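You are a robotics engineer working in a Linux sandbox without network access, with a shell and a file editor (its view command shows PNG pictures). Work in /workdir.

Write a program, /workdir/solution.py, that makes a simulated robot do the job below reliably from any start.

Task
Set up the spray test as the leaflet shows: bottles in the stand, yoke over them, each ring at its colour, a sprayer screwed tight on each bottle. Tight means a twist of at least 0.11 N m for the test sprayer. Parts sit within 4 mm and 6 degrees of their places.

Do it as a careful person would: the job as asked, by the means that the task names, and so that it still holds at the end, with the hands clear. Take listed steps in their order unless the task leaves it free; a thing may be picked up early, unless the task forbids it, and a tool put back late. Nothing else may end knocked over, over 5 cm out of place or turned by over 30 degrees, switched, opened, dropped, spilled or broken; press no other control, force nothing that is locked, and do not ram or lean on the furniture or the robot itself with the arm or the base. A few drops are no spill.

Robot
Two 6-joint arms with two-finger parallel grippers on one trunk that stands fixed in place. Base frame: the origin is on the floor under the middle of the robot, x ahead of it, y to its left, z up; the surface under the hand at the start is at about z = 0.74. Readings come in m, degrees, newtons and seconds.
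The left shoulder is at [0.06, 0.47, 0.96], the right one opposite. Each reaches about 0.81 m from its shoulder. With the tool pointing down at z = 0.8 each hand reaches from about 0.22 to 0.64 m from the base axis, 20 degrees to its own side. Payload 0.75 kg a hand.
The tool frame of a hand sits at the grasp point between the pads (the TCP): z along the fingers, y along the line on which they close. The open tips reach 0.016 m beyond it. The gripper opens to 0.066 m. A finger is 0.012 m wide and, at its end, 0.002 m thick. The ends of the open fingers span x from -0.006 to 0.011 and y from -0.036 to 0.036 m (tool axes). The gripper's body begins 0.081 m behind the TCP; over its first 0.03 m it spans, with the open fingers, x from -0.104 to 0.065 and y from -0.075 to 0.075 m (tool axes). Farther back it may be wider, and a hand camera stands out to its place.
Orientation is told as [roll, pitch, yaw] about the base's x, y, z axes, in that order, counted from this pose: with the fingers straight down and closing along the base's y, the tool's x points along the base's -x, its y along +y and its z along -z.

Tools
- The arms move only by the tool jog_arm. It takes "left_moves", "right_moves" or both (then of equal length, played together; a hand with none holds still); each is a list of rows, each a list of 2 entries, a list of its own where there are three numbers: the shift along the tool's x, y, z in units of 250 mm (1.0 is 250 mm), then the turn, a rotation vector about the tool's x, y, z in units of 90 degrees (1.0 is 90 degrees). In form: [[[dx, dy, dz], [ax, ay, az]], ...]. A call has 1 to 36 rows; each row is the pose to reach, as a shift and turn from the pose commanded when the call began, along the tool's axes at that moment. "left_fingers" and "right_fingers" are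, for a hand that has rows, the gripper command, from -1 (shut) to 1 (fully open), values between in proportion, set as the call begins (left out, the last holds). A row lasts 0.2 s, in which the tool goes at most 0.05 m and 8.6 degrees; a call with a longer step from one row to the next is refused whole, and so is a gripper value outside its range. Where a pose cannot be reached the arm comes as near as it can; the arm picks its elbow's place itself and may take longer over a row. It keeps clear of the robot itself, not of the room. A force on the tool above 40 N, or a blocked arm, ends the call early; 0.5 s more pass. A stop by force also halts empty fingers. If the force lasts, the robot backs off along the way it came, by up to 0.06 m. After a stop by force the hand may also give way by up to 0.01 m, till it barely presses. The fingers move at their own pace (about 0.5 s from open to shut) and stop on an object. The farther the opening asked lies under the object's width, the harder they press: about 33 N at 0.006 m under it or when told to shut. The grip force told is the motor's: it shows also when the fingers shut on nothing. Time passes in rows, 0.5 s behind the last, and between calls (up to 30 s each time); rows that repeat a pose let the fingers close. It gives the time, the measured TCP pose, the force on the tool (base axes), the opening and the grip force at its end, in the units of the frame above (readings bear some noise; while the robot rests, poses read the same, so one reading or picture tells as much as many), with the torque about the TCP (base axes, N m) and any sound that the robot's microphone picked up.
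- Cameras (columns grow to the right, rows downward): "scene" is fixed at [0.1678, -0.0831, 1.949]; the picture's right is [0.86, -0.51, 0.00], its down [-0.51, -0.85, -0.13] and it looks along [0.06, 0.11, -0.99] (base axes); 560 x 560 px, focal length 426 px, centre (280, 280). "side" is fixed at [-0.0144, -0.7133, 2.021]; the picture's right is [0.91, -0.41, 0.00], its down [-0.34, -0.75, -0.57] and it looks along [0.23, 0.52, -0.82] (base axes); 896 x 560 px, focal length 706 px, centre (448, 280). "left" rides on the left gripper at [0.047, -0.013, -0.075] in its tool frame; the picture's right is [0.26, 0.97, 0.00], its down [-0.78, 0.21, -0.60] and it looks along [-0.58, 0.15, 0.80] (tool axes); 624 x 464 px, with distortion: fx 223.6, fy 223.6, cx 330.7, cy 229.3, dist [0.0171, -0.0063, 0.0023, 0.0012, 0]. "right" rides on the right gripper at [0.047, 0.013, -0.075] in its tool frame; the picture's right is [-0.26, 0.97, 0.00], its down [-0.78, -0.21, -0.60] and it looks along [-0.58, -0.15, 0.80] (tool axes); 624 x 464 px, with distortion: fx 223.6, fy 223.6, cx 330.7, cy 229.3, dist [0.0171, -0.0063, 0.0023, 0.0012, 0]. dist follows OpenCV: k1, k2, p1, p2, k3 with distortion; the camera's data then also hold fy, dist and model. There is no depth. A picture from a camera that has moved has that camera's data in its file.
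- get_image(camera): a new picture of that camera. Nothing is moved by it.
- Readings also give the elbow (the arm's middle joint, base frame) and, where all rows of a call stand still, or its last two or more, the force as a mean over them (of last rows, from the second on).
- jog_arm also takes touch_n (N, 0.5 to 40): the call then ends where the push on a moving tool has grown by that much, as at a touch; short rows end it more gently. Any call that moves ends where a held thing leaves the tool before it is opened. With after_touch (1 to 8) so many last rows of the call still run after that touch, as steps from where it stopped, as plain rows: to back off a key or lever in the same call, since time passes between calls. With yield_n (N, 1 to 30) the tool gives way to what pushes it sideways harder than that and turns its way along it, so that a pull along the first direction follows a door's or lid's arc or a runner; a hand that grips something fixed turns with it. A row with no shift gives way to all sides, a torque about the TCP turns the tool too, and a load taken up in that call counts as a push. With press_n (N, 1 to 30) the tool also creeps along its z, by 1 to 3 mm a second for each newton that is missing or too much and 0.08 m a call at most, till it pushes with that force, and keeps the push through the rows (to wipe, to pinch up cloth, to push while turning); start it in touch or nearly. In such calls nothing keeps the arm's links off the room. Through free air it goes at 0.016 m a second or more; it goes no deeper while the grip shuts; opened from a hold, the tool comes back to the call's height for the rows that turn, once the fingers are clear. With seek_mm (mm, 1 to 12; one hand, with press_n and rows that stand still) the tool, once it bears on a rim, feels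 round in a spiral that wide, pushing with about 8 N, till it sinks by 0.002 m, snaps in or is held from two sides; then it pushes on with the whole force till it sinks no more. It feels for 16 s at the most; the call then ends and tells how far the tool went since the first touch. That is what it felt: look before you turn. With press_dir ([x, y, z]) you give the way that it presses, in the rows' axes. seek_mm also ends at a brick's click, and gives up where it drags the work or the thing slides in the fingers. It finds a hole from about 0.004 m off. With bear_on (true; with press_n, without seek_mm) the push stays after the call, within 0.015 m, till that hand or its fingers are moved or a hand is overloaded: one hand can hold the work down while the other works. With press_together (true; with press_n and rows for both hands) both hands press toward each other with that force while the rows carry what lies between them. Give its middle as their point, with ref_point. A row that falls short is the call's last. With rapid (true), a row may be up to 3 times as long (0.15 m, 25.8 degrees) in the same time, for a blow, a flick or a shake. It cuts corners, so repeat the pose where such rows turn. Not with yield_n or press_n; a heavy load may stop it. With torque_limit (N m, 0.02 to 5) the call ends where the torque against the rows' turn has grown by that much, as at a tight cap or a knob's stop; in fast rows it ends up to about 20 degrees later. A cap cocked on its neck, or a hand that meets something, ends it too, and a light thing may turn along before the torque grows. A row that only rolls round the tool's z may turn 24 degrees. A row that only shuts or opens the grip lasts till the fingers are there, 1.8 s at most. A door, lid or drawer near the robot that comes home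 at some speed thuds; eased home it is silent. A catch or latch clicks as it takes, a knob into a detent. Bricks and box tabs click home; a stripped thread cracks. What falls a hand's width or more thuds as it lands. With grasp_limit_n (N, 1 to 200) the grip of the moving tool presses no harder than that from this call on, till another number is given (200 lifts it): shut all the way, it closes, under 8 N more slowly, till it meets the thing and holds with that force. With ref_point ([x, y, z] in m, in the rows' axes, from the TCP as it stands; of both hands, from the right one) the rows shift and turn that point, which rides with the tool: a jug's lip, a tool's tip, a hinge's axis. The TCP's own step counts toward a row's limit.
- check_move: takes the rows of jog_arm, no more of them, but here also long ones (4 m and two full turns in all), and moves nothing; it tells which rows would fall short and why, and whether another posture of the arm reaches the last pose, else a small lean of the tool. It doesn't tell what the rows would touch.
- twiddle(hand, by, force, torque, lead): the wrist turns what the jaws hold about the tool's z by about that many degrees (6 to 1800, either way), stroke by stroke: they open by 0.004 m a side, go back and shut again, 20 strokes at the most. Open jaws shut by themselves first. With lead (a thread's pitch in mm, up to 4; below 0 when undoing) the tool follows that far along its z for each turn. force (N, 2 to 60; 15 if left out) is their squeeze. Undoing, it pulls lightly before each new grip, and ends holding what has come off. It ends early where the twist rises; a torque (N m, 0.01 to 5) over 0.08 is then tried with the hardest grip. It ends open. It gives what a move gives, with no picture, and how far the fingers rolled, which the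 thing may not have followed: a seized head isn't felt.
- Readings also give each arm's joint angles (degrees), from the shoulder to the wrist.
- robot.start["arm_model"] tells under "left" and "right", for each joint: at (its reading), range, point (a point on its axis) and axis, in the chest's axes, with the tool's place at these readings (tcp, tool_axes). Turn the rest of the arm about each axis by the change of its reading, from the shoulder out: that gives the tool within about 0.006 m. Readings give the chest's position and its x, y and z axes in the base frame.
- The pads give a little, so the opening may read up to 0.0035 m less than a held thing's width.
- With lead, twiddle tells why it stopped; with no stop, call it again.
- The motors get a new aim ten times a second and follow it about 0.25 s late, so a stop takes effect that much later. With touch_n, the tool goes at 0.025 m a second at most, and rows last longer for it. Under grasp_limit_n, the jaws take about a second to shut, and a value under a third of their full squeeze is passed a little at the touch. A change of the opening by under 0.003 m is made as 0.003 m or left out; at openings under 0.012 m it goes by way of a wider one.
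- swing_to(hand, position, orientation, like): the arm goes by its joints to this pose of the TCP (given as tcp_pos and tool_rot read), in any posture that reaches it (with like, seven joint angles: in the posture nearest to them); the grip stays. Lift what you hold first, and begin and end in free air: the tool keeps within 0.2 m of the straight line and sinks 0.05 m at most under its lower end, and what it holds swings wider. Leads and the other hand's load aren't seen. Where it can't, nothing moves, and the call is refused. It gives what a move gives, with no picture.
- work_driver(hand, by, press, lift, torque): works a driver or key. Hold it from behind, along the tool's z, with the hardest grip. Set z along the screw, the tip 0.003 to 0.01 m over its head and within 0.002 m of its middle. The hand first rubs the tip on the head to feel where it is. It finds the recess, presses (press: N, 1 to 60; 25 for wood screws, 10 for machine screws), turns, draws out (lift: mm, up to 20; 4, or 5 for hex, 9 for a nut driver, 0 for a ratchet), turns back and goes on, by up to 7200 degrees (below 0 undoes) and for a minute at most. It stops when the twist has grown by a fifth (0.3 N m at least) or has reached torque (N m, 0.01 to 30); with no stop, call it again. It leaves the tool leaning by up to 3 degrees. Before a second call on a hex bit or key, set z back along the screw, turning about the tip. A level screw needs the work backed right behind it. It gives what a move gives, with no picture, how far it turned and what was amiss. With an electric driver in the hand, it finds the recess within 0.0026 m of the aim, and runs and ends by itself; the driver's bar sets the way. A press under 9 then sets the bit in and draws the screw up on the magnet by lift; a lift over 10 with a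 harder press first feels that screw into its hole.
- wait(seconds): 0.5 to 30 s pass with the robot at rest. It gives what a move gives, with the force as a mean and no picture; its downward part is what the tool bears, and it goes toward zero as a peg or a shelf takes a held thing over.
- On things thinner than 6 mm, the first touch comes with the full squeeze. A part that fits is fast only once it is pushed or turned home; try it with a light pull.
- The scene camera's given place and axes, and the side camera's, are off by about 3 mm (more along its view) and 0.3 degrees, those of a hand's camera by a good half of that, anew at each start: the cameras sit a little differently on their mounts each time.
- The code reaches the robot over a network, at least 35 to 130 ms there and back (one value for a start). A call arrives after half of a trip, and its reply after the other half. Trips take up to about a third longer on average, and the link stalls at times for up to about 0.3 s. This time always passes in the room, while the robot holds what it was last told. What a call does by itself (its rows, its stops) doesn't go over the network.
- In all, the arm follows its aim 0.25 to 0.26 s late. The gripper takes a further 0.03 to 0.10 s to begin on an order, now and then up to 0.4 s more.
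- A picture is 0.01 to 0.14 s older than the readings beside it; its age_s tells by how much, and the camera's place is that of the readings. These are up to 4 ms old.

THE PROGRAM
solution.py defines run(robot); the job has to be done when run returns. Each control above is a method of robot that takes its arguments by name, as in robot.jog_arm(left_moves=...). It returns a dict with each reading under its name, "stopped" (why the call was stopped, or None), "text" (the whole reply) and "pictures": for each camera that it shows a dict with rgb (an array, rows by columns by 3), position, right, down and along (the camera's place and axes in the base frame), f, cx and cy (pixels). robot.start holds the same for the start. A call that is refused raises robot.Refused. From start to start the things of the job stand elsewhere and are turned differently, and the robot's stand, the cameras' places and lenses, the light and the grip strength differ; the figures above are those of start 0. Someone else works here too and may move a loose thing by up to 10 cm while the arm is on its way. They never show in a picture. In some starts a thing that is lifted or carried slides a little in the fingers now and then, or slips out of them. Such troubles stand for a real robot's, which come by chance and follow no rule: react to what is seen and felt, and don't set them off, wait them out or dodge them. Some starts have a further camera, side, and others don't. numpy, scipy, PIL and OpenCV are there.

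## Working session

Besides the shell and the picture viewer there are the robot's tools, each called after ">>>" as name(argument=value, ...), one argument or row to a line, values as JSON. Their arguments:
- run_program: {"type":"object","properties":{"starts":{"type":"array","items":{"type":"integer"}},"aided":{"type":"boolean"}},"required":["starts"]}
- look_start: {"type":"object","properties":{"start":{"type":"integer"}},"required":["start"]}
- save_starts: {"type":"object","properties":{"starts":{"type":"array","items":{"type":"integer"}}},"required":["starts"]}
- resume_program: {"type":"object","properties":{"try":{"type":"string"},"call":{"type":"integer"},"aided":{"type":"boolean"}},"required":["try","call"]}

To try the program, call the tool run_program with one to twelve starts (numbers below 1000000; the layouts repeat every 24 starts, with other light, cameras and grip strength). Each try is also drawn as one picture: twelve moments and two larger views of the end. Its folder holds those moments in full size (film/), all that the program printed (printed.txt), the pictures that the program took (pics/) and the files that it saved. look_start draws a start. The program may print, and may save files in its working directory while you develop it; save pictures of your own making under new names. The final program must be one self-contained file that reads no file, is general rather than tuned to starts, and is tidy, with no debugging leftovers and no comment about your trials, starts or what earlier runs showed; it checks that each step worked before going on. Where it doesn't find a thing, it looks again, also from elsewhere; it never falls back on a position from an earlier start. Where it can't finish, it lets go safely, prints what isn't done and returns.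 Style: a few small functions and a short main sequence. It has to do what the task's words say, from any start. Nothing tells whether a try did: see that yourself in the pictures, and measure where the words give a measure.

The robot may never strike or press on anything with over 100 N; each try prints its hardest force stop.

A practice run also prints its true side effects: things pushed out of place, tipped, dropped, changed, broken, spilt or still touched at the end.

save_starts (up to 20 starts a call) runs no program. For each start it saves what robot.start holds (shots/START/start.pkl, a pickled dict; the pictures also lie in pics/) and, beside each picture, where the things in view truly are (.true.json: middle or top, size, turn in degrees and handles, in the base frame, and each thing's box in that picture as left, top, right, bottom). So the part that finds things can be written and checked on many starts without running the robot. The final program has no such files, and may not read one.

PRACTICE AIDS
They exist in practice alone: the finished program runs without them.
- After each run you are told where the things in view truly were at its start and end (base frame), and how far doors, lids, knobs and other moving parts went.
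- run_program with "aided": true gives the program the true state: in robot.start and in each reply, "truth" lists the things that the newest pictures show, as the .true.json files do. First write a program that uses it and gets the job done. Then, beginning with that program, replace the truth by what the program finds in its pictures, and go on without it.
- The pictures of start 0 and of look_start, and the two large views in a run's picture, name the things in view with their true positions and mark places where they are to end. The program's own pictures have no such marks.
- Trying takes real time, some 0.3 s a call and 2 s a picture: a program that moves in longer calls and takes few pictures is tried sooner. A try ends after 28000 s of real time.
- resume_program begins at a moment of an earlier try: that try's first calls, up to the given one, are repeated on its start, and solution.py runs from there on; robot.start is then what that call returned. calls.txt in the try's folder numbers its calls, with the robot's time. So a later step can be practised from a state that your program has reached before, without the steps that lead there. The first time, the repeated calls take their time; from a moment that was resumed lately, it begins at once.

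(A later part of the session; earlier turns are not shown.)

```bash
cd /workdir; cat src/g_plan.py
```

```text
from f_find import *


# ---------------------------------------------------------------- ways to hold the parts, and their places

def around(tilts, n=24):
    """Tool poses at the origin that close across the z axis, from all sides and tilted by these degrees from it."""
    yaw, tilt = grid(np.arange(n) * 2 * np.pi / n, rad(tilts))
    return hand_pose((0, 0, 0), yaw, tilt)


def both(*angles):
    return np.r_[angles, np.negative(angles)]


class Grip:
    """Tool poses, in a shape's frame, that hold it where it is width wide; those that would brush it are left out."""

    def __init__(self, shape, grasps, width, opening, cost=0.0, brush=0.0):
        self.shape, self.width, self.opening, self.cost, self.balls = shape, width, opening, cost, gripper_balls(opening)
        self.brush = brush
        self.grasps = self.clean(grasps.reshape(-1, 4, 4))

    def clean(self, grasps):
        centres = carry(grasps[:, None] @ shift(z=-np.array([0, 0.008, 0.02])), self.balls[:, :3])
        room = cKDTree(self.shape.points).query(centres, distance_upper_bound=0.03)[0] - self.balls[:, 3]
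        return grasps[room.min((1, 2)) > -self.brush]

    def askew(self, room, part):
        """Grasps a little askew of the regular ones, bred for the most room around a part that is hard to get at."""
        grasps = self.grasps
        for _ in range(3):
            q = room.arm.solve(part.pose @ grasps[:, None] @ shift(z=np.array([0, -0.02, -0.045])))
            left = np.flatnonzero(~np.isnan(q).any((1, 2)))
            clear = room.clearance(q[left].reshape(-1, 6), self.balls).reshape(-1, 3).min(1)
            best = grasps[left[np.argsort(-clear)[:min(10, np.sum(clear > -0.025))]]]
            turns = nudge(shift(z=0.009), rng.normal(size=(len(best), 30, 6)).reshape(-1, 6) * spread(0, 4.5)) @ shift(z=-0.009)
            grasps = np.r_[best, self.clean(np.repeat(best, 30, 0) @ turns)] if len(best) else best
            if not len(grasps):
                break
        return grasps

    def blindness(self, arm, grasp):
        """Cost of a grasp in which the hand's camera sees little of a sprayer's collar and tube."""
        M = inv(grasp @ arm.mount)
        fingers = [carry(inv(arm.mount) @ finger, FINGER.faces)[:, ::int(finger[1, 1])] for finger in finger_poses(self.width)]
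        points = carry(M, SPRAYER.points[SPRAYER.points[:, 2] < 0.012][::4])
        seen = (cast(np.concatenate([carry(M, SPRAYER.faces), *fingers]), points) > 0.97) & (np.abs(points[:, 1]) < points[:, 2])
        return 10 * np.clip(1 - seen.mean() / 0.16, 0, 1) ** 2


def ring_grasps():
    M = around([0, *both(10, 20, 30), 38])
    return shift(z=0.0025 - 0.004 * M[:, 2, 2] + 0.0065 * np.abs(M[:, 2, 0])) @ M @ shift(-0.0025, 0, -0.011)


ABOUT_Z = SIDEWAYS @ around(np.arange(0, 360, 15), 2)
GRIPS = {BOTTLE: [Grip(BOTTLE, shift(z=0.1) @ around([0, *both(15, 30, 45, 60, 75, 90), 105]), 0.0265, 0.046),
                  Grip(BOTTLE, shift(z=0.052) @ around(both(30, 45, 60, 75, 90, 110), 4), 0.044, 0.06, 1.5)],
         YOKE: [Grip(YOKE, shift(z=0.033) @ around([0, *both(15, 30), 40, 50]), 0.02, 0.04)],
         SPRAYER: [Grip(SPRAYER, shift(-0.004, 0, 0.048) @ around(np.arange(-120, 121, 15), 2), 0.027, 0.048),
                   Grip(SPRAYER, shift(z=0.005) @ around(both(60, 70, 80, 90, 100, 115, 130)) @ shift(z=-0.008), 0.0315, 0.04, 0.4, 0.002),
                   Grip(SPRAYER, shift(0.038, 0, 0.044) @ ABOUT_Z @ shift(z=-0.007), 0.018, 0.03, 0.8),
                   Grip(SPRAYER, shift(-0.023, 0, 0.044) @ ABOUT_Z @ shift(z=-0.007), 0.037, 0.047, 1.0, 0.001),
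                   Grip(SPRAYER, shift(z=[-0.016, -0.04, -0.065, -0.087])[:, None] @ around(both(30, 50, 70, 90, 110, 130, 150), 12)
                        @ shift(z=-0.011), 0.0045, 0.02, 1.5)]}
GRIPS.update({shape: [Grip(shape, ring_grasps(), 0.037, 0.054)] for shape in RINGS.values()})


class Place:
    """Poses, any of which will do for a part. On its way down it is lined up at each of the heights above them but the last,
    where it is let go; below the height caught it cannot miss its place any more."""

    def __init__(self, poses, heights=(0.025, 0.002), caught=0.012, exact=False):
        self.poses, self.heights, self.caught, self.exact = poses.reshape(-1, 4, 4), heights, caught, exact

    def holds(self, part):
        if part.pose is None:
            return False
        miss = gap(self.poses, part.pose)
        turned = lean(part.pose) if len(self.poses) > 4 else norm(miss[:, 3:], axis=1).min()
        return norm(miss[0, :2]) < 0.0035 and -0.007 < miss[0, 2] < 0.003 and turned < rad(5.5)


def seat(cell, shape, lane=None):
    """Where a part of this shape belongs."""
    M = cell.stand.pose @ shift(*np.divide(LANES.get(lane, (0, 0)), 1000))
    z, turns, *way = {BOTTLE: (0.01, 4, (0.032, 0.001), 0.014), YOKE: (0.0933, 1, (0.039, 0.001), 0.007),
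                      SPRAYER: (0.116, 48, (0.113, 0.016, 0.0), 0.005)}.get(shape, (0.0993, 24, (0.032, 0.002), 0.018))
    return Place(M @ shift(z=z) @ turn(2, np.arange(turns) * 2 * np.pi / turns), *way, True)


def free_spots(cell, part, n=4000):
    """Poses in which the part would lie on the bare table some way from where it is, and a cost for how hemmed in it would be."""
    rests = [shift(z=0.017) @ M for M in RESTS[SPRAYER][1:]] if part.shape is SPRAYER else [pose()]
    x, y, yaw = rng.uniform((-0.18, -0.52, -np.pi), (0.17, 0.52, np.pi), (n, 3)).T
    M = cell.stand.pose @ shift(x, y) @ turn(2, yaw) @ np.array(rests)[rng.integers(len(rests), size=n)]
    M = np.concatenate([part.spots, M[norm(carry(M, [part.shape.middle])[:, 0] - part.middle(), axis=1) > 0.04]])
    points = carry(M, thinned(part.shape))
    taken = np.ones((500, 750), np.uint8)
    taken[tuple((np.concatenate([thing.points()[:, :2] for thing in cell.things([part])]) * 500 + [0, 375]).clip(0, [499, 749]).astype(int).T)] = 0
    u, v = np.moveaxis((points[..., :2] * 500 + [0, 375]).clip(0, [499, 749]).astype(int), 2, 0)
    room = cv2.distanceTransform(taken, cv2.DIST_L2, 5)[u, v].min(1) / 500
    keep = (room > 0.014) & cell.over_table(points, 0.012).all(1)
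    return M[keep], 0.02 / room[keep].clip(None, 0.08)


def lies_over(upper, points):
    """Whether some of a thing is right above the highest of these points."""
    above = upper.points()
    distance, k = cKDTree(points[:, :2]).query(above[:, :2], 10, distance_upper_bound=0.003)
    tops = np.r_[points[:, 2], -np.inf][k].max(1)
    return np.sum((distance[:, 0] < 0.002) & (above[:, 2] > tops + 0.002)) > 3


# ---------------------------------------------------------------- planning a move

BACK = shift(z=-np.array([0.012, 0.026, 0.045]))
FAIR = 6.0  # a move that costs more is weighed against a relay over the table
HARD = 14.0  # one that costs more is better made easier by another move first


def strain(q):
    """Cost of a posture: near the joints' limits or with the forearm rolled far; infinite where there is none."""
    near = (1 - np.minimum(q - LIMITS[:, 0], LIMITS[:, 1] - q) / rad([10, 10, 18, 20, 18, 20])).clip(0)
    return np.nan_to_num((0.6 * near + 2.5 * near ** 6).sum(-1) + 0.15 * np.abs(q[..., 3]) + 0.05 * np.abs(q[..., 5]), nan=np.inf)


def posture_costs(arm, tools):
    return 0.35 * (np.pi - lean(tools)) + strain(arm.solve(tools))


def passage_costs(room, grip, tools, rise, least=0.0003):
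    """What it costs to have the open hand in each of these poses, to come there and to rise from there."""
    ways = np.concatenate([tools[:, None], shift(z=[0.004, 0.3 * rise, rise]) @ tools[:, None], tools[:, None] @ BACK], 1)
    q = room.arm.solve(ways)
    costs, narrowest = 0.35 * (np.pi - lean(tools)) + strain(q).max(1), np.full(len(tools), 0.02)
    for k in range(q.shape[1]):
        left = np.flatnonzero(costs < np.inf)
        clear = room.clearance(q[left, k], grip.balls)
        costs[left[clear < least]] = np.inf
        narrowest[left] = np.minimum(narrowest[left], clear if k else 1)
    return costs + 0.006 / (narrowest.clip(0) + 0.002)


def lift_height(room, part):
    """How far a part is best lifted straight up before it goes anywhere else."""
    heights = np.arange(0.02, 0.125, 0.01)
    free = room.distance(part.points() + heights[:, None, None] * Z).min(1)
    passable = np.minimum.accumulate(free) > min(free[0], 0.004) - 0.003
    return heights[np.where(passable, free.clip(0, 0.012) - 0.03 * heights, -1).argmax()]


class Move:
    """A way to take a part to a place with one arm."""

    def __init__(self, cost=np.inf, part=None, arm=None, grip=None, grasp=None, place=None):
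        self.cost, self.part, self.arm, self.grip, self.grasp, self.place = cost, part, arm, grip, grasp, place


def cheapest(moves):
    return min(moves, key=lambda move: move.cost, default=Move())


class Planner:
    """Finds moves for one part among the other things as they stand, and any that are yet to come."""

    def __init__(self, cell, part, coming=()):
        self.cell, self.part = cell, part
        self.rooms = {arm: cell.room(arm, [part], True, coming) for arm in cell.arms}
        self.picks = [(arm, arm.hold, arm.grasp[None], np.zeros(1)) for arm in cell.arms if arm.load is part]
        self.least = -0.001 if self.picks else 0.0015
        for askew in (False, True):
            if self.ease() > FAIR:
                self.find_picks(askew)
        self.covered = not any(arm.load for arm in cell.arms) and any(lies_over(other, part.points()) for other in cell.things([part, *cell.fixtures]))

    def ease(self):
        """The least cost of taking the part."""
        return min((costs.min() for *_, costs in self.picks), default=np.inf)

    def find_picks(self, askew):
        lift = lift_height(self.rooms[self.cell.arms[0]], self.part)
        for (arm, room), grip in itertools.product(self.rooms.items(), GRIPS[self.part.shape]):
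            grasps = grip.askew(room, self.part) if askew else grip.grasps
            if len(grasps):
                tools = self.part.pose @ grasps
                costs = grip.cost + 1.5 * askew + passage_costs(room, grip, tools, lift) + self.cell.wariness(tools)
                self.picks += [(arm, grip, grasps[costs < np.inf], costs[costs < np.inf])] * bool(np.any(costs < np.inf))

    def pairs(self, arm, grip, grasps, place, base, most=150, variety=0.03):
        """Costs, added to base, of putting the part down with each grasp (rows) in each of the place's poses (columns).
        Only the likeliest pairs are worked out; with more variety they are spread over more grasps."""
        tools = shift(z=place.heights[-1]) @ place.poses @ grasps[:, None]
        rough = base + posture_costs(arm, tools) + 0.5 * rng.random(tools.shape[:2])
        order = np.argsort((rough + variety * rough.argsort(1).argsort(1)).ravel())[:min(np.isfinite(rough).sum(), 6 * most)]
        costs = np.full(rough.shape, np.inf)
        for batch in np.array_split(order, len(order) // most + 1):
            if len(batch) and np.isfinite(costs).sum() < most // 4:
                chosen = tools.reshape(-1, 4, 4)[batch]
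                costs.flat[batch] = passage_costs(self.rooms[arm], grip, chosen, place.heights[0], self.least) + self.cell.wariness(chosen)
        for k in np.flatnonzero(np.isfinite(costs).any(1) & (place.exact and grip.shape is SPRAYER)):
            costs[k] += grip.blindness(arm, grasps[k])
        return costs + base

    def direct(self, place, extra=0.0):
        """The cheapest move to a place; extra is a cost for each of its poses."""
        moves = []
        for arm, grip, grasps, costs in self.picks:
            way = travel(arm.solve(self.part.pose @ grasps)[:, None], arm.solve(place.poses @ grasps[:, None]))
            total = self.pairs(arm, grip, grasps, place, costs[:, None] + 0.12 * np.nan_to_num(way, nan=5) + extra)
            i, j = np.unravel_index(total.argmin(), total.shape)
            moves.append(Move(total[i, j] + HARD * self.covered, self.part, arm, grip, grasps[i], Place(place.poses[j], place.heights, place.caught, place.exact)))
        return cheapest(moves)

    def exits(self, place, spots):
        """Grasps in which the part could be taken from such spots to its place, with their costs there."""
        for arm, grip in itertools.product(self.rooms, GRIPS[self.part.shape][:4]):
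            grasps = grip.grasps[(lean(spots[:20, None] @ grip.grasps) > 2.2).any(0)]
            costs = self.pairs(arm, grip, grasps, place, grip.cost, 500, 1.0).min(1) if len(grasps) else np.zeros(0)
            if np.any(costs < np.inf):
                yield arm, grip, grasps[costs < np.inf], costs[costs < np.inf]

    def via(self, place, chance):
        """The best of a sample of moves to free spots; with more chance, less likely ones are sampled, too."""
        spots, hemmed = free_spots(self.cell, self.part)
        if not (self.picks and len(spots)):
            return Move()

        def sample(options):
            for arm, grip, grasps, costs in options:
                k = np.argsort(costs + chance * rng.random(len(costs)))[:36]
                yield arm, grip, grasps[k], costs[k], costs[k, None] + posture_costs(arm, spots @ grasps[k, None])

        exits, onward = list(sample(self.exits(place, spots))), HARD + 4 * norm(spots[:, :3, 3] - place.poses[0, :3, 3], axis=1)
        rough = np.concatenate([row[4] for row in sample(self.picks)]).min(0) + np.concatenate([[onward], *(row[4] for row in exits)]).min(0)
        keep = np.argsort(rough + 2 * hemmed + chance * rng.random(len(rough)))[:140]
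        spots, onward = spots[keep], onward[keep]
        for arm, grip, grasps, costs, estimates in exits:
            for k in np.argsort(estimates[:, keep], 0)[:5:2]:
                onward = np.minimum(onward, costs[k] + passage_costs(self.rooms[arm], grip, spots @ grasps[k], 0.03, 0.001))
        return self.direct(Place(spots), onward + hemmed[keep] + 1 + self.part.shunts)

    def relay(self, place):
        """The cheapest move to a free spot, if possible one from which the part can go on to its place."""
        move = Move()
        for chance in (1, 2, 3, 5):
            if move.cost > HARD * (1 + self.covered):
                move = cheapest([move, self.via(place, chance)])
        if move.place:
            self.part.spots = move.place.poses
        return move
```

```bash
cd /workdir; cat src/h_move.py
```

```text
from g_plan import *


# ---------------------------------------------------------------- keeping track of the parts

def rise(cell, arm):
    """Lifts the hand straight up, or back along the tool, as far as there is room."""
    if not arm.sure:
        arm.anchor()
    room, balls, tool = cell.room(arm), carried_balls(arm), arm.tool()
    steps = np.linspace(0, 0.1, 11)
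    options = []
    for way in (shift(z=steps) @ tool, tool @ shift(z=-steps)):
        q = arm.solve(way)
        n = np.argmax(np.r_[np.isnan(q[:, 0]), True])
        clear = room.clearance(q[:n], balls) if n else np.zeros(1)
        options += [way[k] for k in range(1, n) if clear[1:k + 1].min() > min(clear[0], 0.003) - 0.002]
    if options:
        arm.line(max(options, key=lambda M: M[2, 3]))


def look_around(cell, point, count=3):
    """Pictures of a point from several sides, by the arm that is nearer to it."""
    return sweep(cell, cell.arms[int(point[1] < 0)], [point] * count, 0.2, 0.3)


def recall(cell, part):
    """Looks for a part about where it was last seen."""
    views = best_views(cell.views, carry(part.last, part.shape.middle), 5)
    seen = Thing('', part.shape, part.last)
    fit = Fit(seen, views, cell.things(), spread(5, 8), pose(seen.middle()))
    note('recall', part.name, 'share %.2f count %d' % (fit.share, fit.count))
    if len(views) > 1 and fit.count > 60 and fit.share > 0.6:
        part.pose = seen.pose
        refine(cell, part, views)


def search_round(cell, everywhere):
    """Looks for the missing parts near where they were, or all over the table."""
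    for part in [part for part in missing(cell) if part.last is not None]:
        look_around(cell, np.r_[part.last[:2, 3], TABLE + 0.04])
    for arm in cell.arms * everywhere:
        sweep(cell, arm, table_spots(cell, arm))
    cell.overview()
    for part in [part for part in missing(cell) if part.last is not None]:
        recall(cell, part)
    discover_all(cell)


def find_missing(cell):
    """Finds the parts whose places are unknown, keeping the hands high meanwhile."""
    for arm in cell.arms:
        if not arm.parked():
            rise(cell, arm)
        if arm.width < OPEN - 0.004:
            arm.grip(OPEN)
    cell.cover(TABLE + 0.12)
    try:
        for everywhere in (False, True, True, True):
            if missing(cell):
                search_round(cell, everywhere)
    finally:
        cell.unseen = []
    for part in missing(cell):
        part.last = None
    if missing(cell):
        raise Setback('not to be seen: ' + ', '.join(part.name for part in missing(cell)))


def survey(cell):
    """Finds the fixtures, learns the arms' errors and finds the parts."""
    cell.cover(0.925)
    find_fixtures(cell)
    cell.cover(0.925)
    for arm in cell.arms:
        calibrate(cell, arm)
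        sweep(cell, arm, table_spots(cell, arm))
    cell.overview()
    cell.parts = list_parts()
    discover_all(cell)
    for arm in 2 * cell.arms:
        adjust(cell, arm, [view for view in cell.views if view.camera is arm], False)
    for part in cell.parts:
        if part.pose is not None:
            refine(cell, part, best_views(cell.views, part.middle(), 7))
    cell.unseen = []
    if missing(cell):
        find_missing(cell)


def locate(cell, part, view, slack=0.004):
    """Fits a part to a near view; forgets its place where it is not to be seen within slack of there."""
    tries = [Thing('', part.shape, part.pose) for _ in range(2)]
    for seen, doubt, reaches in zip(tries, (1.5, 500 * slack), ((3, 2, 1.5, 1.5), (7, 5, 3, 2, 1.5, 1.5))):
        seen.share = Fit(seen, [view], cell.things([part]), spread(doubt, doubt), pose(part.middle()), reaches).share
    seen = tries[int(tries[1].share > tries[0].share + 0.03)]
    note('locate', part.name, 'share %.2f %.2f' % (tries[0].share, tries[1].share), (seen.middle() - part.middle()) * 1000, deg(gap(part.pose, seen.pose)[3:]))
    show('locate', view, [seen], cell.things([part]))
    if seen.share < 0.45 or norm(seen.middle() - part.middle()) > slack:
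        part.forget()
        cell.views = [view]
        raise Setback(f'the {part.name} is not where it should be')
    part.pose = seen.pose


def drift(cell, view, things):
    """By how much these things seem shifted in a view: what the arm is still off in that posture."""
    prior = np.eye(3) / 0.0015 ** 2
    normal, pull = prior.copy(), np.zeros(3)
    for thing in things:
        seen = Thing('', thing.shape, thing.pose)
        fit = Fit(seen, [view], cell.things([thing]), spread(1.5, 0.001), reaches=(4, 3, 2, 1.5))
        note('   drift', thing.name, 'share %.2f count %d' % (fit.share, fit.count), (seen.middle() - thing.middle()) * 1000)
        if fit.share > 0.4:
            normal += fit.information[:3, :3]
            pull += (fit.information[:3, :3] + prior) @ (seen.middle() - thing.middle())
    return np.linalg.solve(normal, pull)


def inspect(cell, arm):
    """Finds how the load sits in the hand; a bottle gives a little in the grip. Gives the view."""
    view, part, tool = cell.picture(arm), arm.load, arm.tool()
    squeeze = np.clip(1 - (arm.hold.width - arm.width) / 0.044, 0.9, 1) if part.shape is BOTTLE else 1
    expected = tool @ np.diag([1, squeeze, 1, 1]) @ inv(tool) @ part.pose
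    seen, others, doubt = Thing('', part.shape, expected), cell.things([part]), spread((4, 0.7, 4), (3, 10, 5))
    seen.share = Fit(seen, [view], others, doubt, tool, (8, 6, 4, 3, 2, 1.5, 1.5)).share
    if seen.share < 0.6:
        search = OutlineSearch(part.shape, [view], others, expected)
        poses = tool @ nudge(pose(), rng.normal(size=(3000, 6)) * spread((6, 1, 6), (8, 25, 14))) @ inv(tool) @ expected
        seen = max(seen, search.best(search.climb(poses, spread(2, 4)), doubt, tool), key=lambda thing: thing.share)
    note('inspect', part.name, 'share %.2f width %.1f' % (seen.share, arm.width * 1000), 'slid',
         gap(pose(), inv(tool) @ seen.pose @ inv(expected) @ tool) * [1000, 1000, 1000, 57.3, 57.3, 57.3])
    show('inspect', view, [seen], others)
    if seen.share < 0.4:
        raise Setback(f'the {part.name} is not to be seen in the hand')
    part.pose = seen.pose @ inv(expected) @ part.pose
    arm.grasp = inv(part.pose) @ tool
    return view


# ---------------------------------------------------------------- moving the parts

def fetch(cell, move):
    """Takes the part and lifts it."""
    arm, part = move.arm, move.part
    if not arm.sure:
        arm.anchor()
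    if abs(arm.width - move.grip.opening) > 0.003:
        arm.grip(move.grip.opening)
    cell.go(arm, arm.solve(part.pose @ move.grasp @ BACK[-1]))
    locate(cell, part, cell.picture(arm))
    arm.line(part.pose @ move.grasp @ BACK[1], 0.01)
    lift, cell.views = lift_height(cell.room(arm, [part]), part), []
    arm.origin = Place(part.pose, (lift, 0.001))
    part.forget()
    if arm.feel(part.last @ move.grasp):
        raise Setback(f'the fingers do not get around the {part.name}')
    arm.grip(0)
    note('shut', round(arm.width * 1000, 1), 'lift', lift)
    if not max(move.grip.width - 0.006, 0.0012) < arm.width < move.grip.width + 0.004:
        raise Setback(f'the fingers did not shut on the {part.name}')
    arm.load, arm.hold, arm.grasp = part, move.grip, inv(part.last) @ arm.tool()
    arm.line(shift(z=lift) @ arm.tool(), 0.01)
    inspect(cell, arm)


def line_up(cell, arm, target, height):
    """Brings the load exactly over its target, by a picture of both. Gives the tool pose in which it would be at the target."""
    view, centre = inspect(cell, arm), cell.stand.middle()
    guides = [thing for thing in cell.things([arm.load]) if thing is cell.stand
              or max(norm(thing.middle()[:2] - target[:2, 3]), norm((thing.middle() - centre)[:2])) < 0.085]
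    aim = pose(drift(cell, view, guides)) @ target
    note('offset', (aim - target)[:3, 3] * 1000, 'to mend', gap(arm.load.pose, shift(z=height) @ aim)[:3] * 1000, deg(gap(arm.load.pose, aim)[3:]))
    arm.line(shift(z=height) @ aim @ arm.grasp)
    return aim @ arm.grasp


def work_in(arm, tool, tries):
    """Lowers the tool to a pose. Where the load lands on a rim, it is raised a little and tried again slightly to one side."""
    arm.feel(tool, 0.022)
    for k in range(tries):
        short = gap(tool, arm.tool())[2]
        if short < 0.005:
            return
        note('   peck', k, 'short %.1f' % (short * 1000))
        aside = turn(2, 2.4 * k)[:3, 0] * (0.0009 + 0.0002 * k)
        arm.goal = arm.q
        arm.line(pose(aside + (short + 0.004) * Z) @ tool, 0.007, 0.0)
        arm.feel(pose(aside) @ tool)


def back_out(arm, target, height):
    """Lifts the load straight up to a height over its target, if it is below that."""
    miss = gap(target, arm.load.pose)
    if norm(miss[:2]) < 0.03 and miss[2] < height:
        arm.goal = arm.q
        arm.line(shift(z=height - miss[2]) @ arm.tool(), 0.01)


def lower(cell, arm, place):
    """Brings the load over its place and lowers it. Tells whether it got there."""
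    target, heights = place.poses[0], place.heights
    above = arm.solve(shift(z=heights[0] + np.array([0.02, 0.01, 0])) @ target @ arm.grasp)
    cell.go(arm, above[np.argmax(~np.isnan(above[:, 0]))])
    arm.line(shift(z=heights[0]) @ target @ arm.grasp)
    k = 0
    for _ in range(len(heights) + 1):
        tool = line_up(cell, arm, target, heights[k])
        last = k == len(heights) - 2
        work_in(arm, shift(z=heights[k + 1]) @ tool, 6 if last and place.exact else 0)
        if last:
            inspect(cell, arm)
        miss = gap(target, arm.load.pose)
        note('lowered', k, miss[:3] * 1000, deg(miss[3:]))
        if last and miss[2] < place.caught and norm(miss[3:5]) < rad(15):
            return True
        if not last and miss[2] < heights[k + 1] + 0.007:
            k += 1
        else:
            back_out(arm, target, heights[k])
    return False


def release(cell, arm, place):
    """Lets go, draws the hand back and checks that the part stands where it was put."""
    part, opening = arm.load, arm.hold.opening
    arm.load, cell.views = None, []
    part.pose = place.poses[0]
    arm.grip(opening)
    arm.line(arm.tool() @ BACK[-1], 0.008)
    locate(cell, part, cell.picture(arm), 0.004 if place.exact else 0.01)
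    if place.exact:
        part.pose = place.poses[0] @ turn(2, heading(inv(place.poses[0]) @ part.pose))
    else:
        part.shunts += 1


def deliver(cell, arm, goal, due):
    """Puts the load at its goal, if that is due and the way it is held allows it; else on a free spot, or back where it was."""
    for attempt in range(4):
        planner = Planner(cell, arm.load)
        move = planner.direct(goal) if due and attempt < 2 else Move()
        if move.cost > FAIR:
            move = cheapest([move, planner.relay(goal)])
        place = arm.origin if move.cost == np.inf or attempt == 3 else move.place
        note('deliver', 'goal' if place.exact else 'back' if place is arm.origin else 'spot', 'cost %.1f' % move.cost, place.poses[0, :3, 3])
        try:
            if lower(cell, arm, place):
                break
        except Setback as trouble:
            note('setback', trouble)
            if not still_holds(cell, arm):
                raise
        cell.mishaps = np.r_[cell.mishaps, place.poses @ arm.grasp]
        back_out(arm, place.poses[0], place.heights[0])
    else:
        raise Setback(f'the {arm.load.name} cannot be put down')
    release(cell, arm, place)


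def still_holds(cell, arm):
    """Whether the load is still between the fingers; if not, its place counts as unknown."""
    if not arm.sure:
        arm.anchor()
    if arm.load and arm.width < 0.0012:
        arm.load.forget()
        arm.load, cell.views = None, []
    return arm.load is not None
```

```bash
cd /workdir; cat src/i_screw.py src/j_main.py; cat dev/hooks.py dev/stub.py dev/build.py dev/cases.py dev/sh.sh dev/ed.py
```

```text
from h_move import *


# ---------------------------------------------------------------- screwing a sprayer tight

THREAD = rad(452)  # from where a sprayer is set on to its hard stop; it is tight in the last 20 degrees
NOTCH, LIFT_OFF = rad(5), 0.04
# Where the shut fingers push the head round: direction of that end from the nozzle, radius and height of their circle,
# the notches behind it at which they come down and at which they meet it, and a cost.
LEVERS = ((0, 0.039, 0.164, 11, 5, 0.0), (0, 0.039, 0.164, 17, 5, 0.2), (np.pi, 0.03, 0.172, 18, 9, 0.6))


class Stroke:
    """Tool poses, a notch apart, in which the fingers go clockwise round a sprayer; after idle of them it turns along."""

    def __init__(self, arm, tools, idle):
        self.arm, self.tools, self.idle = arm, tools, idle


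def strokes(arm, sprayer, lever):
    """The longest stroke that an arm can reach for each way of holding the hand, with its cost."""
    end, radius, height, behind, meet, cost = lever
    hands = (around(np.arange(0, 50, 8))[:, None] @ turn(2, rad([0, 90, 180, 270]))).reshape(-1, 4, 4)
    hands = hands @ shift(z=0.012 / -hands[:, 2, 2] - 0.016)
    wanted = int(max(THREAD - sprayer.turned, rad(20)) / NOTCH) + 15
    angles = heading(sprayer.pose) + end - NOTCH * np.arange(-behind, wanted - meet)
    circle = shift(*sprayer.pose[:2, 3], TABLE + height) @ shift(radius * np.cos(angles), radius * np.sin(angles))
    tools, balls = circle[::4] @ hands[:, None], gripper_balls(0.001)[len(BODY_BALLS):]
    x, y, z = np.moveaxis(carry(tools, balls[:, :3]) - sprayer.pose[:3, 3], -1, 0)
    over_head = (np.hypot((np.hypot(x, y) - 0.013).clip(0), (z - 0.058).clip(0)) - balls[:, 3]).min(2) > -0.001
    q = arm.solve(tools)
    smooth = np.abs(np.diff(q, axis=1, prepend=q[:, :1])).max(2) < 0.4
    strains = np.maximum(strain(q), strain(arm.solve(shift(z=LIFT_OFF) @ tools)))
    strains = np.maximum.accumulate(np.where(over_head & smooth, strains, np.inf), 1)
    gains = 4 * np.arange(q.shape[1]) - behind + meet
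    costs = cost + 1.5 * (np.pi - lean(hands))[:, None] + strains + np.where(gains < 8, np.inf, 5 * (1 - gains / gains[-1]))
    costs[:, -1] -= 1 - 2 * cost
    for hand, row in zip(hands, costs):
        if row.min() < np.inf:
            yield row.min(), Stroke(arm, circle[:4 * row.argmin() + 1] @ hand, behind - meet)


def plan_stroke(cell, sprayer):
    balls, rooms = gripper_balls(0.001), {arm: (cell.room(arm, [sprayer], True), cell.room(arm, alone=True)) for arm in cell.arms}
    options = [option for arm in cell.arms for lever in LEVERS for option in strokes(arm, sprayer, lever)]
    for _, stroke in sorted(options, key=lambda option: option[0]):
        arm, tools = stroke.arm, stroke.tools
        q, down = arm.solve(tools), arm.solve(shift(z=np.linspace(0, LIFT_OFF, 4)) @ tools[0])
        if not np.isnan(np.r_[q, down]).any() and rooms[arm][1].clearance(down, balls).min() > 0.002:
            if rooms[arm][0].clearance(q[:73:4], balls).min() > 0.002:
                return stroke
    raise Setback('no hand can turn the sprayer')


def crank(arm, tools, free):
    """Goes through the poses till the sprayer holds the fingers back; the first free ones in longer strides.
    Gives the last pose's index and whether it was held back."""
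    k, lags, push = 0, {0: 0.0}, 0.0
    while k < len(tools) - 1:
        stop = min(k + (5 if k < free else 2 if push < 5 else 1), len(tools) - 1)
        arm.follow(arm.solve(tools[k + 1:stop + 1]), 0.008, 0.0)
        k, way = stop, unit(tools[stop, :3, 3] - tools[stop - 1, :3, 3])
        lags[k], push = -arm.miss()[:3] @ way, -arm.force @ way
        stalled = lags[k] - np.interp(k - 3, list(lags), list(lags.values())) > 0.006
        note('   crank', k, 'lag %.1f push %.1f z %.1f' % (lags[k] * 1000, push, arm.miss()[2] * 1000), arm.force)
        if lags[k] > (0.006 if push > 13 else 0.013 if stalled else 0.022):
            return k, True
    return k, False


def tighten(cell, sprayer):
    """Turns a seated sprayer by one stroke. It is tight where it has held the fingers back and a picture shows it at its stop."""
    stroke, before = plan_stroke(cell, sprayer), sprayer.pose
    arm, tools = stroke.arm, stroke.tools
    note('crank', arm.side, 'tilt %.0f' % (180 - deg(lean(tools[0]))), 'yaw %.0f idle %d steps %d' % (deg(heading(before)), stroke.idle, len(tools)))
    cell.go(arm, arm.solve(shift(z=LIFT_OFF) @ tools[0]))
    arm.grip(0)
    cell.views = []
    sprayer.forget()
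    if arm.feel(tools[0]):
        raise Setback('the fingers do not get beside the sprayer')
    k, held = crank(arm, tools, stroke.idle + (THREAD - sprayer.turned) / NOTCH - 12)
    slack = int(norm(arm.miss()[:3]) / 0.003)
    arm.follow(arm.solve(tools[max(k - 2 - slack, 0):k][::-1]), 0.008, 0.0)
    arm.line(shift(z=LIFT_OFF) @ arm.tool(arm.goal), 0.01)
    arm.grip(OPEN)
    view, gone = cell.picture(arm), NOTCH * (k - stroke.idle - slack)
    search = OutlineSearch(SPRAYER, [view], cell.things(), before @ turn(2, -gone))
    poses = shift(*before[:2, 3], TABLE + 0.113) @ turn(2, rad(np.arange(0, 360, 3)))
    seen = search.best(search.climb(poses, spread(1, (1, 1, 3)), 3), spread(2, (2, 2, 10)))
    turned = gone + wrap(heading(before) - heading(seen.pose) - gone)
    note('cranked', k, held, 'share %.2f gone %.0f turned %.0f lean %.1f' % (seen.share, deg(gone), deg(turned), deg(lean(seen.pose))), (seen.pose[:3, 3] - before[:3, 3]) * 1000)
    show('cranked', view, [seen], cell.things())
    sprayer.turned += turned if seen.share > 0.4 else gone
    if seen.share < 0.4:
        raise Setback('the sprayer is not to be seen after turning it')
    sprayer.pose = seen.pose
    at_stop = abs(sprayer.turned - THREAD) < rad(9) or abs(turned) < rad(5)
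    sprayer.tight = held and at_stop and abs(gone - turned) < rad(25)
    if not sprayer.tight and (turned < rad(10) or sprayer.turned > THREAD + np.pi):
        raise Setback('the sprayer does not come tight')
from i_screw import *


# ---------------------------------------------------------------- the job

STEPS = ([(BOTTLE, lane) for lane in ('red', 'blue', 'yellow', 'green')] + [(YOKE, None)]
         + [(shape, lane) for lane, shape in RINGS.items()] + [(SPRAYER, lane) for lane in LANES])
MOST_SETBACKS = 14


def seated(cell, shape, lane):
    """The part that sits at this step's place, if any."""
    place = seat(cell, shape, lane)
    return next((part for part in cell.parts if part.shape is shape and place.holds(part)), None)


def open_steps(cell):
    return [(shape, lane) for shape, lane in STEPS for part in [seated(cell, shape, lane)]
            if part is None or (shape is SPRAYER and not part.tight)]


def loose_parts(cell):
    placed = [seated(cell, *step) for step in STEPS]
    return [part for part in cell.parts if part.pose is not None and part not in placed]


def goal_of(cell, part):
    """The place that a part of this kind goes to next."""
    return seat(cell, *next(step for step in [*open_steps(cell), *STEPS] if step[0] is part.shape))


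def nearest_first(parts, points, within):
    tree = cKDTree(points)
    distances = np.array([tree.query(part.points())[0].min() for part in parts])
    return [parts[k] for k in np.argsort(distances) if distances[k] < within]


def shut_in(cell):
    """The parts beside the stand that could hardly be taken any more once it is full."""
    coming = [Thing('', shape, M) for shape, lane in STEPS for M in seat(cell, shape, lane).poses[::12]]
    near = nearest_first([part for part in loose_parts(cell) if part.shape not in (BOTTLE, YOKE)], cell.stand.points(), 0.05)
    return [part for part in near if not part.shunts and Planner(cell, part, coming).ease() > max(4.5, Planner(cell, part).ease() + 1.5)]


def in_the_way(cell, shape, place, move):
    """The loose parts that are better put aside before this move to the place, the most pressing first."""
    others = [part for part in loose_parts(cell) if part is not move.part]
    path = carry(shift(z=np.arange(0, place.heights[0], 0.005)) @ place.poses[0], shape.points).reshape(-1, 3)
    found = nearest_first(others, path, 0.005) + ([] if seated(cell, YOKE, None) else shut_in(cell))
    if move.cost > HARD:
        for part in [part for part in loose_parts(cell) if part.shape is shape]:
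            found += nearest_first([other for other in others if other is not part], part.points(), 0.045)
        found += nearest_first(others, path, 0.1)
    return found


def next_move(cell, shape, place):
    """The move that takes a part of this shape to the place or nearer to it, or else one that makes room for that."""
    planners = [Planner(cell, part) for part in loose_parts(cell) if part.shape is shape]
    move = cheapest(planner.direct(place) for planner in planners)
    if move.cost > FAIR:
        move = cheapest([move, *(planner.relay(place) for planner in planners)])
    queue = list(dict.fromkeys(in_the_way(cell, shape, place, move)))
    for other in queue:
        planner = Planner(cell, other)
        aside = Move() if planner.covered or other.shunts > 3 else planner.relay(goal_of(cell, other))
        if aside.cost < np.inf:
            return aside, False
        queue += [part for part in nearest_first(loose_parts(cell), other.points(), 0.03) if part not in [*queue, move.part]]
    if move.cost == np.inf:
        raise Setback('no hand can take the part')
    return move, True


def work(cell, shape, lane):
    """Does one move toward a step of the job."""
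    part = seated(cell, shape, lane)
    at_hand = part or any(other.shape is shape for other in loose_parts(cell))
    if not at_hand or any(other.last is not None for other in missing(cell)):
        return find_missing(cell)
    if part:
        return tighten(cell, part)
    move, due = next_move(cell, shape, seat(cell, shape, lane))
    note('=== move', move.part.name, lane if due else 'ASIDE', move.arm.side, 'grip', GRIPS[move.part.shape].index(move.grip), 'cost %.1f' % move.cost,
         'tilt %.0f/%.0f' % (180 - deg(lean(move.part.pose @ move.grasp)), 180 - deg(lean(move.place.poses[0] @ move.grasp))), move.part.middle(), move.place.poses[0, :3, 3])
    goal = goal_of(cell, move.part)
    cell.mishaps = np.r_[cell.mishaps, [move.part.pose @ move.grasp]]
    try:
        fetch(cell, move)
    except Setback:
        if not still_holds(cell, move.arm):
            raise
    deliver(cell, move.arm, goal, due)


def free_hands(cell):
    """After a setback: sets down whatever is between the fingers right where it is, and lets go of it."""
    for arm in cell.arms:
        if still_holds(cell, arm):
            with suppress(Setback):
                arm.feel(shift(z=TABLE - lowest(arm.load.shape, arm.load.pose)) @ arm.tool(arm.goal))
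            arm.load.forget()
            arm.load, cell.views = None, []
        if arm.width < 0.04:
            arm.grip(arm.width + 0.014)


def report(cell):
    names = {BOTTLE: 'bottle in the {} lane', YOKE: 'yoke over the bottles', SPRAYER: 'sprayer screwed tight in the {} lane'}
    left = [names.get(shape, '{} ring at its colour').format(lane) for shape, lane in (open_steps(cell) if cell.parts else STEPS)]
    print('Not done: ' + '; '.join(left) if left else 'The spray test is set up.')


def run(robot):
    cell, setbacks = Cell(robot), 0
    troubles = (Setback, robot.Refused, ValueError)
    while setbacks < MOST_SETBACKS and (not cell.parts or open_steps(cell)):
        try:
            if not cell.parts:
                survey(cell)
            else:
                work(cell, *open_steps(cell)[0])
            judge(cell)
        except troubles as trouble:
            print('Setback:', trouble)
            note('SETBACK', trouble)
            setbacks += 1
            with suppress(*troubles):
                free_hands(cell)
    with suppress(*troubles):
        cell.park()
    judge(cell, True)
    report(cell)
"""development hooks: note / show / judge, and a recording robot"""
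import sys,builtins,time,pickle,os; sys.path[:0]=['/workdir/src','/workdir/dev']
import numpy as np
from rec import Rec
import viz
from viz import overlay,label
from PIL import Image
from a_core import *
class Watch(Rec):
    def __init__(s,robot): s.truth={}; s.clock=0; super().__init__(robot)
    def put(s,name,kw,r):
        super().put(name,kw,r); s.clock=r.get('clock',s.clock)
        if name!='get_image' and name!='start':
            for l in r['text'].split('\n'):
                if any(w in l for w in('sound','hear','thud','click','crack','left the','slip')) and 'sound' in l.lower() or r['stopped'] and 'stop' in l.lower(): note('   !! call',s.n,l[:200])
            if r['stopped']: note('   !! call',s.n,'stopped',r['stopped'])
        if r.get('truth'): s.truth=r['truth']
def install(robot):
    import shutil; shutil.copytree('/workdir/src','src',dirs_exist_ok=True,ignore=shutil.ignore_patterns('__pycache__'))
    log=open('log.txt','w'); os.makedirs('shown',exist_ok=True); n=[0]; holder=[]
    def note(*a):
        w=holder[0] if holder else None
        print('[%4d %4.0f]'%((w.n,w.clock) if w else (0,0)),*a,file=log,flush=True)
    def show(tag,view,things,others):
        n[0]+=1; im=label(overlay(view,things,[o for o in others if o.pose is not None],crop=1,zoom=1),'%d %s call %d'%(n[0],tag,holder[0].n))
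        Image.fromarray(im).save('shown/%03d.jpg'%n[0],quality=90)
    def judge(cell,final=False):
        pickle.dump(dict(errors=[a.errors for a in cell.arms],fixed=cell.fixed,tints=cell.tints,fixtures=[f.pose for f in cell.fixtures],bias=[a.bias for a in cell.arms],
            parts=[(p.name,p.pose,p.last,p.turned,p.tight) for p in cell.parts]),open('state_%04d.pkl'%holder[0].n,'wb'))
        if final: note('cpu',time.process_time())
    builtins.note,builtins.show,builtins.judge=note,show,judge
    holder.append(Watch(robot)); return holder[0]
import sys; sys.path[:0]=['/workdir/src','/workdir/dev']
import hooks, j_main
def run(robot):
    j_main.run(hooks.install(robot))
"""concatenates src/*.py into one file, without the development hooks"""
import ast,glob,sys,re
HEAD='''"""Sets up the spray test: bottles into the stand, the yoke over them, the rings, and a sprayer screwed tight on each bottle.

The parts are found by fitting their shapes to the pictures. Each arm learns its own errors by looking at the stand.
Every part is looked at before it is taken, in the hand, and after it is let go; what is not as planned is looked for anew.
"""
'''
out=[HEAD]
for f in sorted(glob.glob('/workdir/src/[a-z]_*.py')):
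    s=open(f).read(); lines=s.split('\n'); drop=set()
    for n in ast.walk(ast.parse(s)):
        hook=isinstance(n,ast.Expr) and isinstance(n.value,ast.Call) and getattr(n.value.func,'id','') in('note','show','judge')
        if hook or isinstance(n,ast.ImportFrom) and n.names[0].name=='*': drop|=set(range(n.lineno-1,n.end_lineno))
    out.append('\n'.join(l for i,l in enumerate(lines) if i not in drop).strip('\n')+'\n\n\n')
text=''.join(out).rstrip('\n')+'\n'; tree=ast.parse(text)
open(sys.argv[1] if len(sys.argv)>1 else '/workdir/solution.py','w').write(text)
# lint: names never read
words=re.findall(r'\w+',text)
for n in ast.walk(tree):
    if isinstance(n,(ast.FunctionDef,ast.ClassDef)) and words.count(n.name)<2 and not n.name.startswith('__') and n.name!='run': print('unused def',n.name)
    if isinstance(n,ast.FunctionDef):
        st={x.id for x in ast.walk(n) if isinstance(x,ast.Name) and isinstance(x.ctx,ast.Store)}|{a.arg for a in n.args.args}
        ld={x.id for x in ast.walk(n) if isinstance(x,ast.Name) and isinstance(x.ctx,ast.Load)}
        if st-ld-{'_','self'}: print('unused in',n.name,st-ld-{'_','self'})
for n in tree.body:
    if isinstance(n,ast.Assign):
        for x in ast.walk(n.targets[0]):
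            if isinstance(x,ast.Name) and words.count(x.id)<2: print('unused const',x.id)
print(text.count('\n'),'lines; over 140 wide:',sum(len(l)>140 for l in text.split('\n')))
import sys,glob,pickle,builtins,time; sys.path[:0]=['/workdir/src','/workdir/dev']
from fake import *
from rec import calls
builtins.show=builtins.judge=builtins.note=lambda *a:None
from j_main import *
from viz import overlay,label
from mont import mont
def cases(d,keep=lambda S:True):
    d='/workdir/runs/'+d.split('/')[-1]; start=next(calls(d))[2]; cell=Cell(Kin(start)); cell.robot=Still(start,{})
    with open(d+'/cases.pkl','rb') as f:
        while True:
            try: S=pickle.load(f)
            except EOFError: return
            cell.parts=list_parts(); S['name']=cell.parts[S['part']].name; S['run']=d.split('/')[-1]
            if not keep(S): continue
            cell.fixed,cell.tints,cell.views=S['fixed'],S['tints'],[]
            cell.fixtures=[Thing(n,sh,p) for (n,sh),p in zip((('stand',STAND),('rack',RACK),('leaflet',LEAFLET)),S['fixtures'])]; cell.stand,cell.leaflet=cell.fixtures[0],cell.fixtures[-1]
            for p,(a,b) in zip(cell.parts,S['parts']): p.pose,p.last=a,b
            for a,(q,e,w,m) in zip(cell.arms,S['arms']): a.q,a.goal,a.errors,a.width,a.mount,a.load=q,q,e,w,m,None
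            arm,part=cell.arms[S['arm']],cell.parts[S['part']]; cell.robot.pics=S['picture']
            if S['kind']=='inspect': arm.load,arm.hold,arm.grasp=part,GRIPS[part.shape][S['grip']],inv(part.pose)@arm.tool()
            yield S,cell,arm,part
def slid(arm,A,B): return gap(pose(),inv(arm.tool())@B@inv(A)@arm.tool())*[1000,1000,1000,57.3,57.3,57.3]
L () 
{ 
    awk -v a=$2 -v b=$3 '{n=$0; gsub(/^\[ */,"",n); split(n,p," "); if(p[1]>=a&&p[1]<=b)print}' runs/$1/log.txt | sed 's/ \+/ /g' | cut -c1-170
}
def sub(f,a,b):
    f='/workdir/src/'+f+'.py' if '/' not in f else f
    s=open(f).read(); assert s.count(a)==1,(f,a,s.count(a)); open(f,'w').write(s.replace(a,b))
def between(f,a,b,new):
    f='/workdir/src/'+f+'.py' if '/' not in f else f
    s=open(f).read(); i=s.index(a); j=s.index(b,i) if b else len(s); open(f,'w').write(s[:i]+new+s[j:])
```

```bash
cd /workdir; cat tmp/c4.py; cat dev/sim.py; cat dev/again.py; for r in 26 38 42 44; do grep -hE "inspect" runs/027_start$r/log.txt | awk '{for(i=1;i<=NF;i++) if($i=="share"){print $(i-1), $(i+1)}}' ; done | sort | awk '{a[$1]=a[$1]" "$2} END{for(k in a) print k, a[k]}'
```

```text
import sys; sys.path[:0]=['/workdir/dev']
from cases import *
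ims=[]
for S,cell,arm,part in cases('027_start26',lambda S:S['n'] in(569,573)):
    view=cell.picture(arm); tool=arm.tool(); E=part.pose if S['n']==569 else tool@G; G=inv(tool)@E; others=cell.things([part]); res=[]
    t0=time.time()
    for k in range(60):
        M=tool@nudge(pose(),rng.normal(size=6)*spread((3,1,3),(6,8,8))*(k>0))@inv(tool)@E; t=Thing('',SPRAYER,M)
        t.share=Fit(t,[view],others,spread((4,2,4),(6,10,8)),tool,(12,8,6,4,3,2,1.5,1.5)).share; res.append(t)
    print(time.time()-t0)
    res.sort(key=lambda t:-t.share)
    for t in res[:8]: print('%.2f'%t.share,slid(arm,E,t.pose))
    ims+=[overlay(view,[Thing('',SPRAYER,E)],others,crop=1,zoom=1),overlay(view,[res[0]],others,crop=1,zoom=1)]
mont(ims,2,'/workdir/tmp/m.png')
"""planning-only simulation: ideal arm, perfect sight with a little noise"""
import sys,builtins,time; sys.path[:0]=['/workdir/src','/workdir/dev']
from data import *
builtins.show=lambda *a:None; builtins.judge=lambda *a:None
import d_arm,h_move,i_screw,j_main,g_plan
from j_main import *
d_arm.friction_band=lambda q:(np.zeros(6),np.zeros(6))
noise=np.random.default_rng(5)
def jiggle(M,c,mm,dg): return nudge(pose(c),noise.normal(size=6)*spread(mm,dg))@pose(-c)@M
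def locate(cell,part,view,slack=0): part.pose=jiggle(part.pose,part.middle(),(.6,.6,.3),.4)
def inspect(cell,arm):
    arm.load.pose=jiggle(arm.load.pose,arm.tool()[:3,3],.5,.7); arm.grasp=inv(arm.load.pose)@arm.tool()
def find_missing(cell):
    for p in missing(cell): p.pose=p.last
def tighten(cell,s):
    st=plan_stroke(cell,s); arm,tools=st.arm,st.tools; cell.go(arm,arm.solve(shift(z=.04)@tools[0])); arm.grip(0); arm.feel(tools[0])
    tools=tools[:st.idle+int((THREAD-s.turned)/NOTCH)+4]; k,_=crank(arm,tools,200); g=min(NOTCH*(k-st.idle),THREAD-s.turned)
    arm.follow(arm.solve(tools[max(k-3,0):k][::-1]),0.008,0.0); arm.line(shift(z=.04)@arm.tool(arm.goal)); arm.grip(OPEN); s.pose=s.pose@turn(2,-g); s.turned+=g; s.tight=s.turned>THREAD-.001; builtins.note('cranked',arm.side,180-deg(lean(tools[0])))
h_move.locate=locate; h_move.inspect=inspect; h_move.drift=lambda *a:np.zeros(3); j_main.find_missing=find_missing; j_main.tighten=tighten
def setup(s):
    cell,truth=load(s,views=False); cell.parts=list_parts(); cell.unseen=[]
    for p,(n,M) in zip(cell.parts,pickle.load(open(f'/workdir/tmp/parts{s}.pkl','rb'))): p.pose=M
    r=cell.robot; cell.picture=lambda c:None
    for a in cell.arms: a.robot=r; r.q[a.side]=PARKED.copy(); a.read(r.reply()); a.goal=a.q; a.aim=a.nominal(a.q); a.sure=True
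    st={'w':0}; f0=h_move.fetch
    def fetch(cell,move):
        st['w']=move.grip.width-.001
        try: f0(cell,move)
        finally: st['w']=0
    j_main.fetch=fetch
    r.fingers=lambda h,w:r.w.__setitem__(h,max(w,st['w']))
    return cell
def play(s,verbose=False,cell=None):
    cell=cell or setup(s); out=[]
    def note(*a):
        t=' '.join(map(str,a))
        if verbose and not t.startswith('  '): print(t)
        if t.startswith('=== move'):
            if len(out)>90: raise SystemExit
            out.append(' %s%s%s%s:%s'%('!' if a[2]=='ASIDE' else '',a[1][0].upper() if 'ring' not in a[1] else a[1][0],a[3][0],a[5] or '',a[6][5:]))
        if t.startswith('deliver') and a[1]!='goal': out.append('~' if a[1]=='spot' else '<')
        if t.lower().startswith('setback'): out.append(' [%s]'%t)
        if t.startswith('cranked'): out.append('@%s%.0f'%(a[1][0],a[2]))
    builtins.note=note; t=time.time(); pr=builtins.print
    try: j_main.print=lambda *a:None; j_main.Cell=lambda r:cell; j_main.run(cell.robot)
    except SystemExit: out.append(' LOOP')
    print(s,'FAIL' if open_steps(cell) else 'ok','%.0fs calls %d'%(time.time()-t,cell.robot.calls),''.join(out),flush=True); return cell
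if __name__=='__main__':
    for s in sys.argv[1:]: play(int(s.rstrip('v')),s.endswith('v'))
"""replays a run with its own code and recorded replies; saves the state at every locate/inspect/cranked picture: again.py dir"""
import sys,pickle,builtins,os
d=sys.argv[1]; sys.path[:0]=[d+'/src']
import numpy as np
def calls(path):
    with open(path+'/calls.pkl','rb') as f:
        while True:
            try: yield pickle.load(f)
            except EOFError: return
class Again:
    Refused=KeyError
    def __init__(s): s.it=calls(d); s.start=next(s.it)[2]; s.n=0
    def __getattr__(s,name):
        def call(**kw):
            nm,k,r=next(s.it); s.n+=1; s.last=r
            assert nm==name and all(np.allclose(kw[x],k[x],atol=1e-3) for x in kw if x.endswith('moves')),(s.n,nm,name)
            return r
        return call
builtins.note=builtins.show=builtins.judge=lambda *a:None
import j_main,h_move,i_screw
r=Again(); out=open(d+'/cases.pkl','wb')
def state(cell,kind,part,arm=None):
    return dict(kind=kind,n=r.n,part=cell.parts.index(part),parts=[(p.pose,p.last) for p in cell.parts],fixtures=[f.pose for f in cell.fixtures],tints=cell.tints,fixed=cell.fixed,
        arms=[(a.q,a.errors,a.width,a.mount) for a in cell.arms],arm=arm and cell.arms.index(arm),grip=arm and arm.hold and j_main.GRIPS[arm.hold.shape].index(arm.hold))
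i0,l0=h_move.inspect,h_move.locate
def inspect(cell,arm):
    S=state(cell,'inspect',arm.load,arm); part=arm.load
    try: return i0(cell,arm)
    finally: S.update(n=r.n,picture=r.last['pictures'],after=part.pose); pickle.dump(S,out)
def locate(cell,part,view,*a):
    S=state(cell,'locate',part,view.camera)
    try: return l0(cell,part,view,*a)
    finally: S.update(picture=r.last['pictures'],after=part.pose); pickle.dump(S,out)
h_move.inspect,h_move.locate=inspect,locate
j_main.run(r); print(d,'replayed',r.n)
yoke  0.81 0.84 0.86 0.88 0.88 0.91 0.92 0.93 0.94 0.94 0.95 0.96
sprayer  0.00 0.00 0.00 0.45 0.45 0.46 0.50 0.51 0.51 0.52 0.52 0.53 0.54 0.54 0.55 0.55 0.55 0.59 0.61 0.62 0.63 0.65 0.66 0.67 0.67 0.67 0.67 0.68 0.68 0.69 0.70 0.70 0.70 0.71 0.72 0.72 0.72 0.72 0.73 0.73 0.73 0.73 0.74 0.74 0.74 0.76 0.76 0.76 0.77 0.77 0.77 0.78 0.78 0.78 0.78 0.78 0.79 0.79 0.79 0.79 0.79 0.79 0.79 0.80 0.80 0.80 0.80 0.81 0.81 0.81 0.81 0.81 0.81 0.82 0.82 0.82 0.82 0.82 0.82 0.82 0.83 0.83 0.83 0.83 0.83 0.83 0.83 0.83 0.84 0.84 0.84 0.84 0.84 0.85 0.85 0.85 0.85 0.85 0.85 0.85 0.86 0.86 0.86 0.87 0.87 0.87 0.88 0.88 0.90 0.91 0.97 0.98 1.00 1.00 1.00
ring  0.69 0.70 0.74 0.76 0.78 0.79 0.80 0.81 0.81 0.83 0.83 0.83 0.83 0.83 0.83 0.84 0.84 0.84 0.84 0.84 0.85 0.85 0.85 0.87 0.87 0.87 0.88 0.88 0.89 0.89 0.89 0.89 0.89 0.89 0.90 0.90 0.90 0.91 0.91 0.91 0.92 0.92 0.93 0.93 0.93 0.94 0.94 0.94 0.94 0.95 0.96 0.97 0.97 0.98
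bottle  0.66 0.77 0.78 0.79 0.82 0.83 0.85 0.86 0.86 0.86 0.86 0.87 0.87 0.87 0.88 0.88 0.89 0.89 0.89 0.89 0.90 0.90 0.91 0.91 0.91 0.91 0.92 0.92 0.93 0.93 0.94 0.94 0.94 0.94 0.95 0.95 0.95 0.95 0.96 0.96 0.96 0.96 0.97 0.97 0.98 0.98 0.98 0.98 0.98 0.99
```

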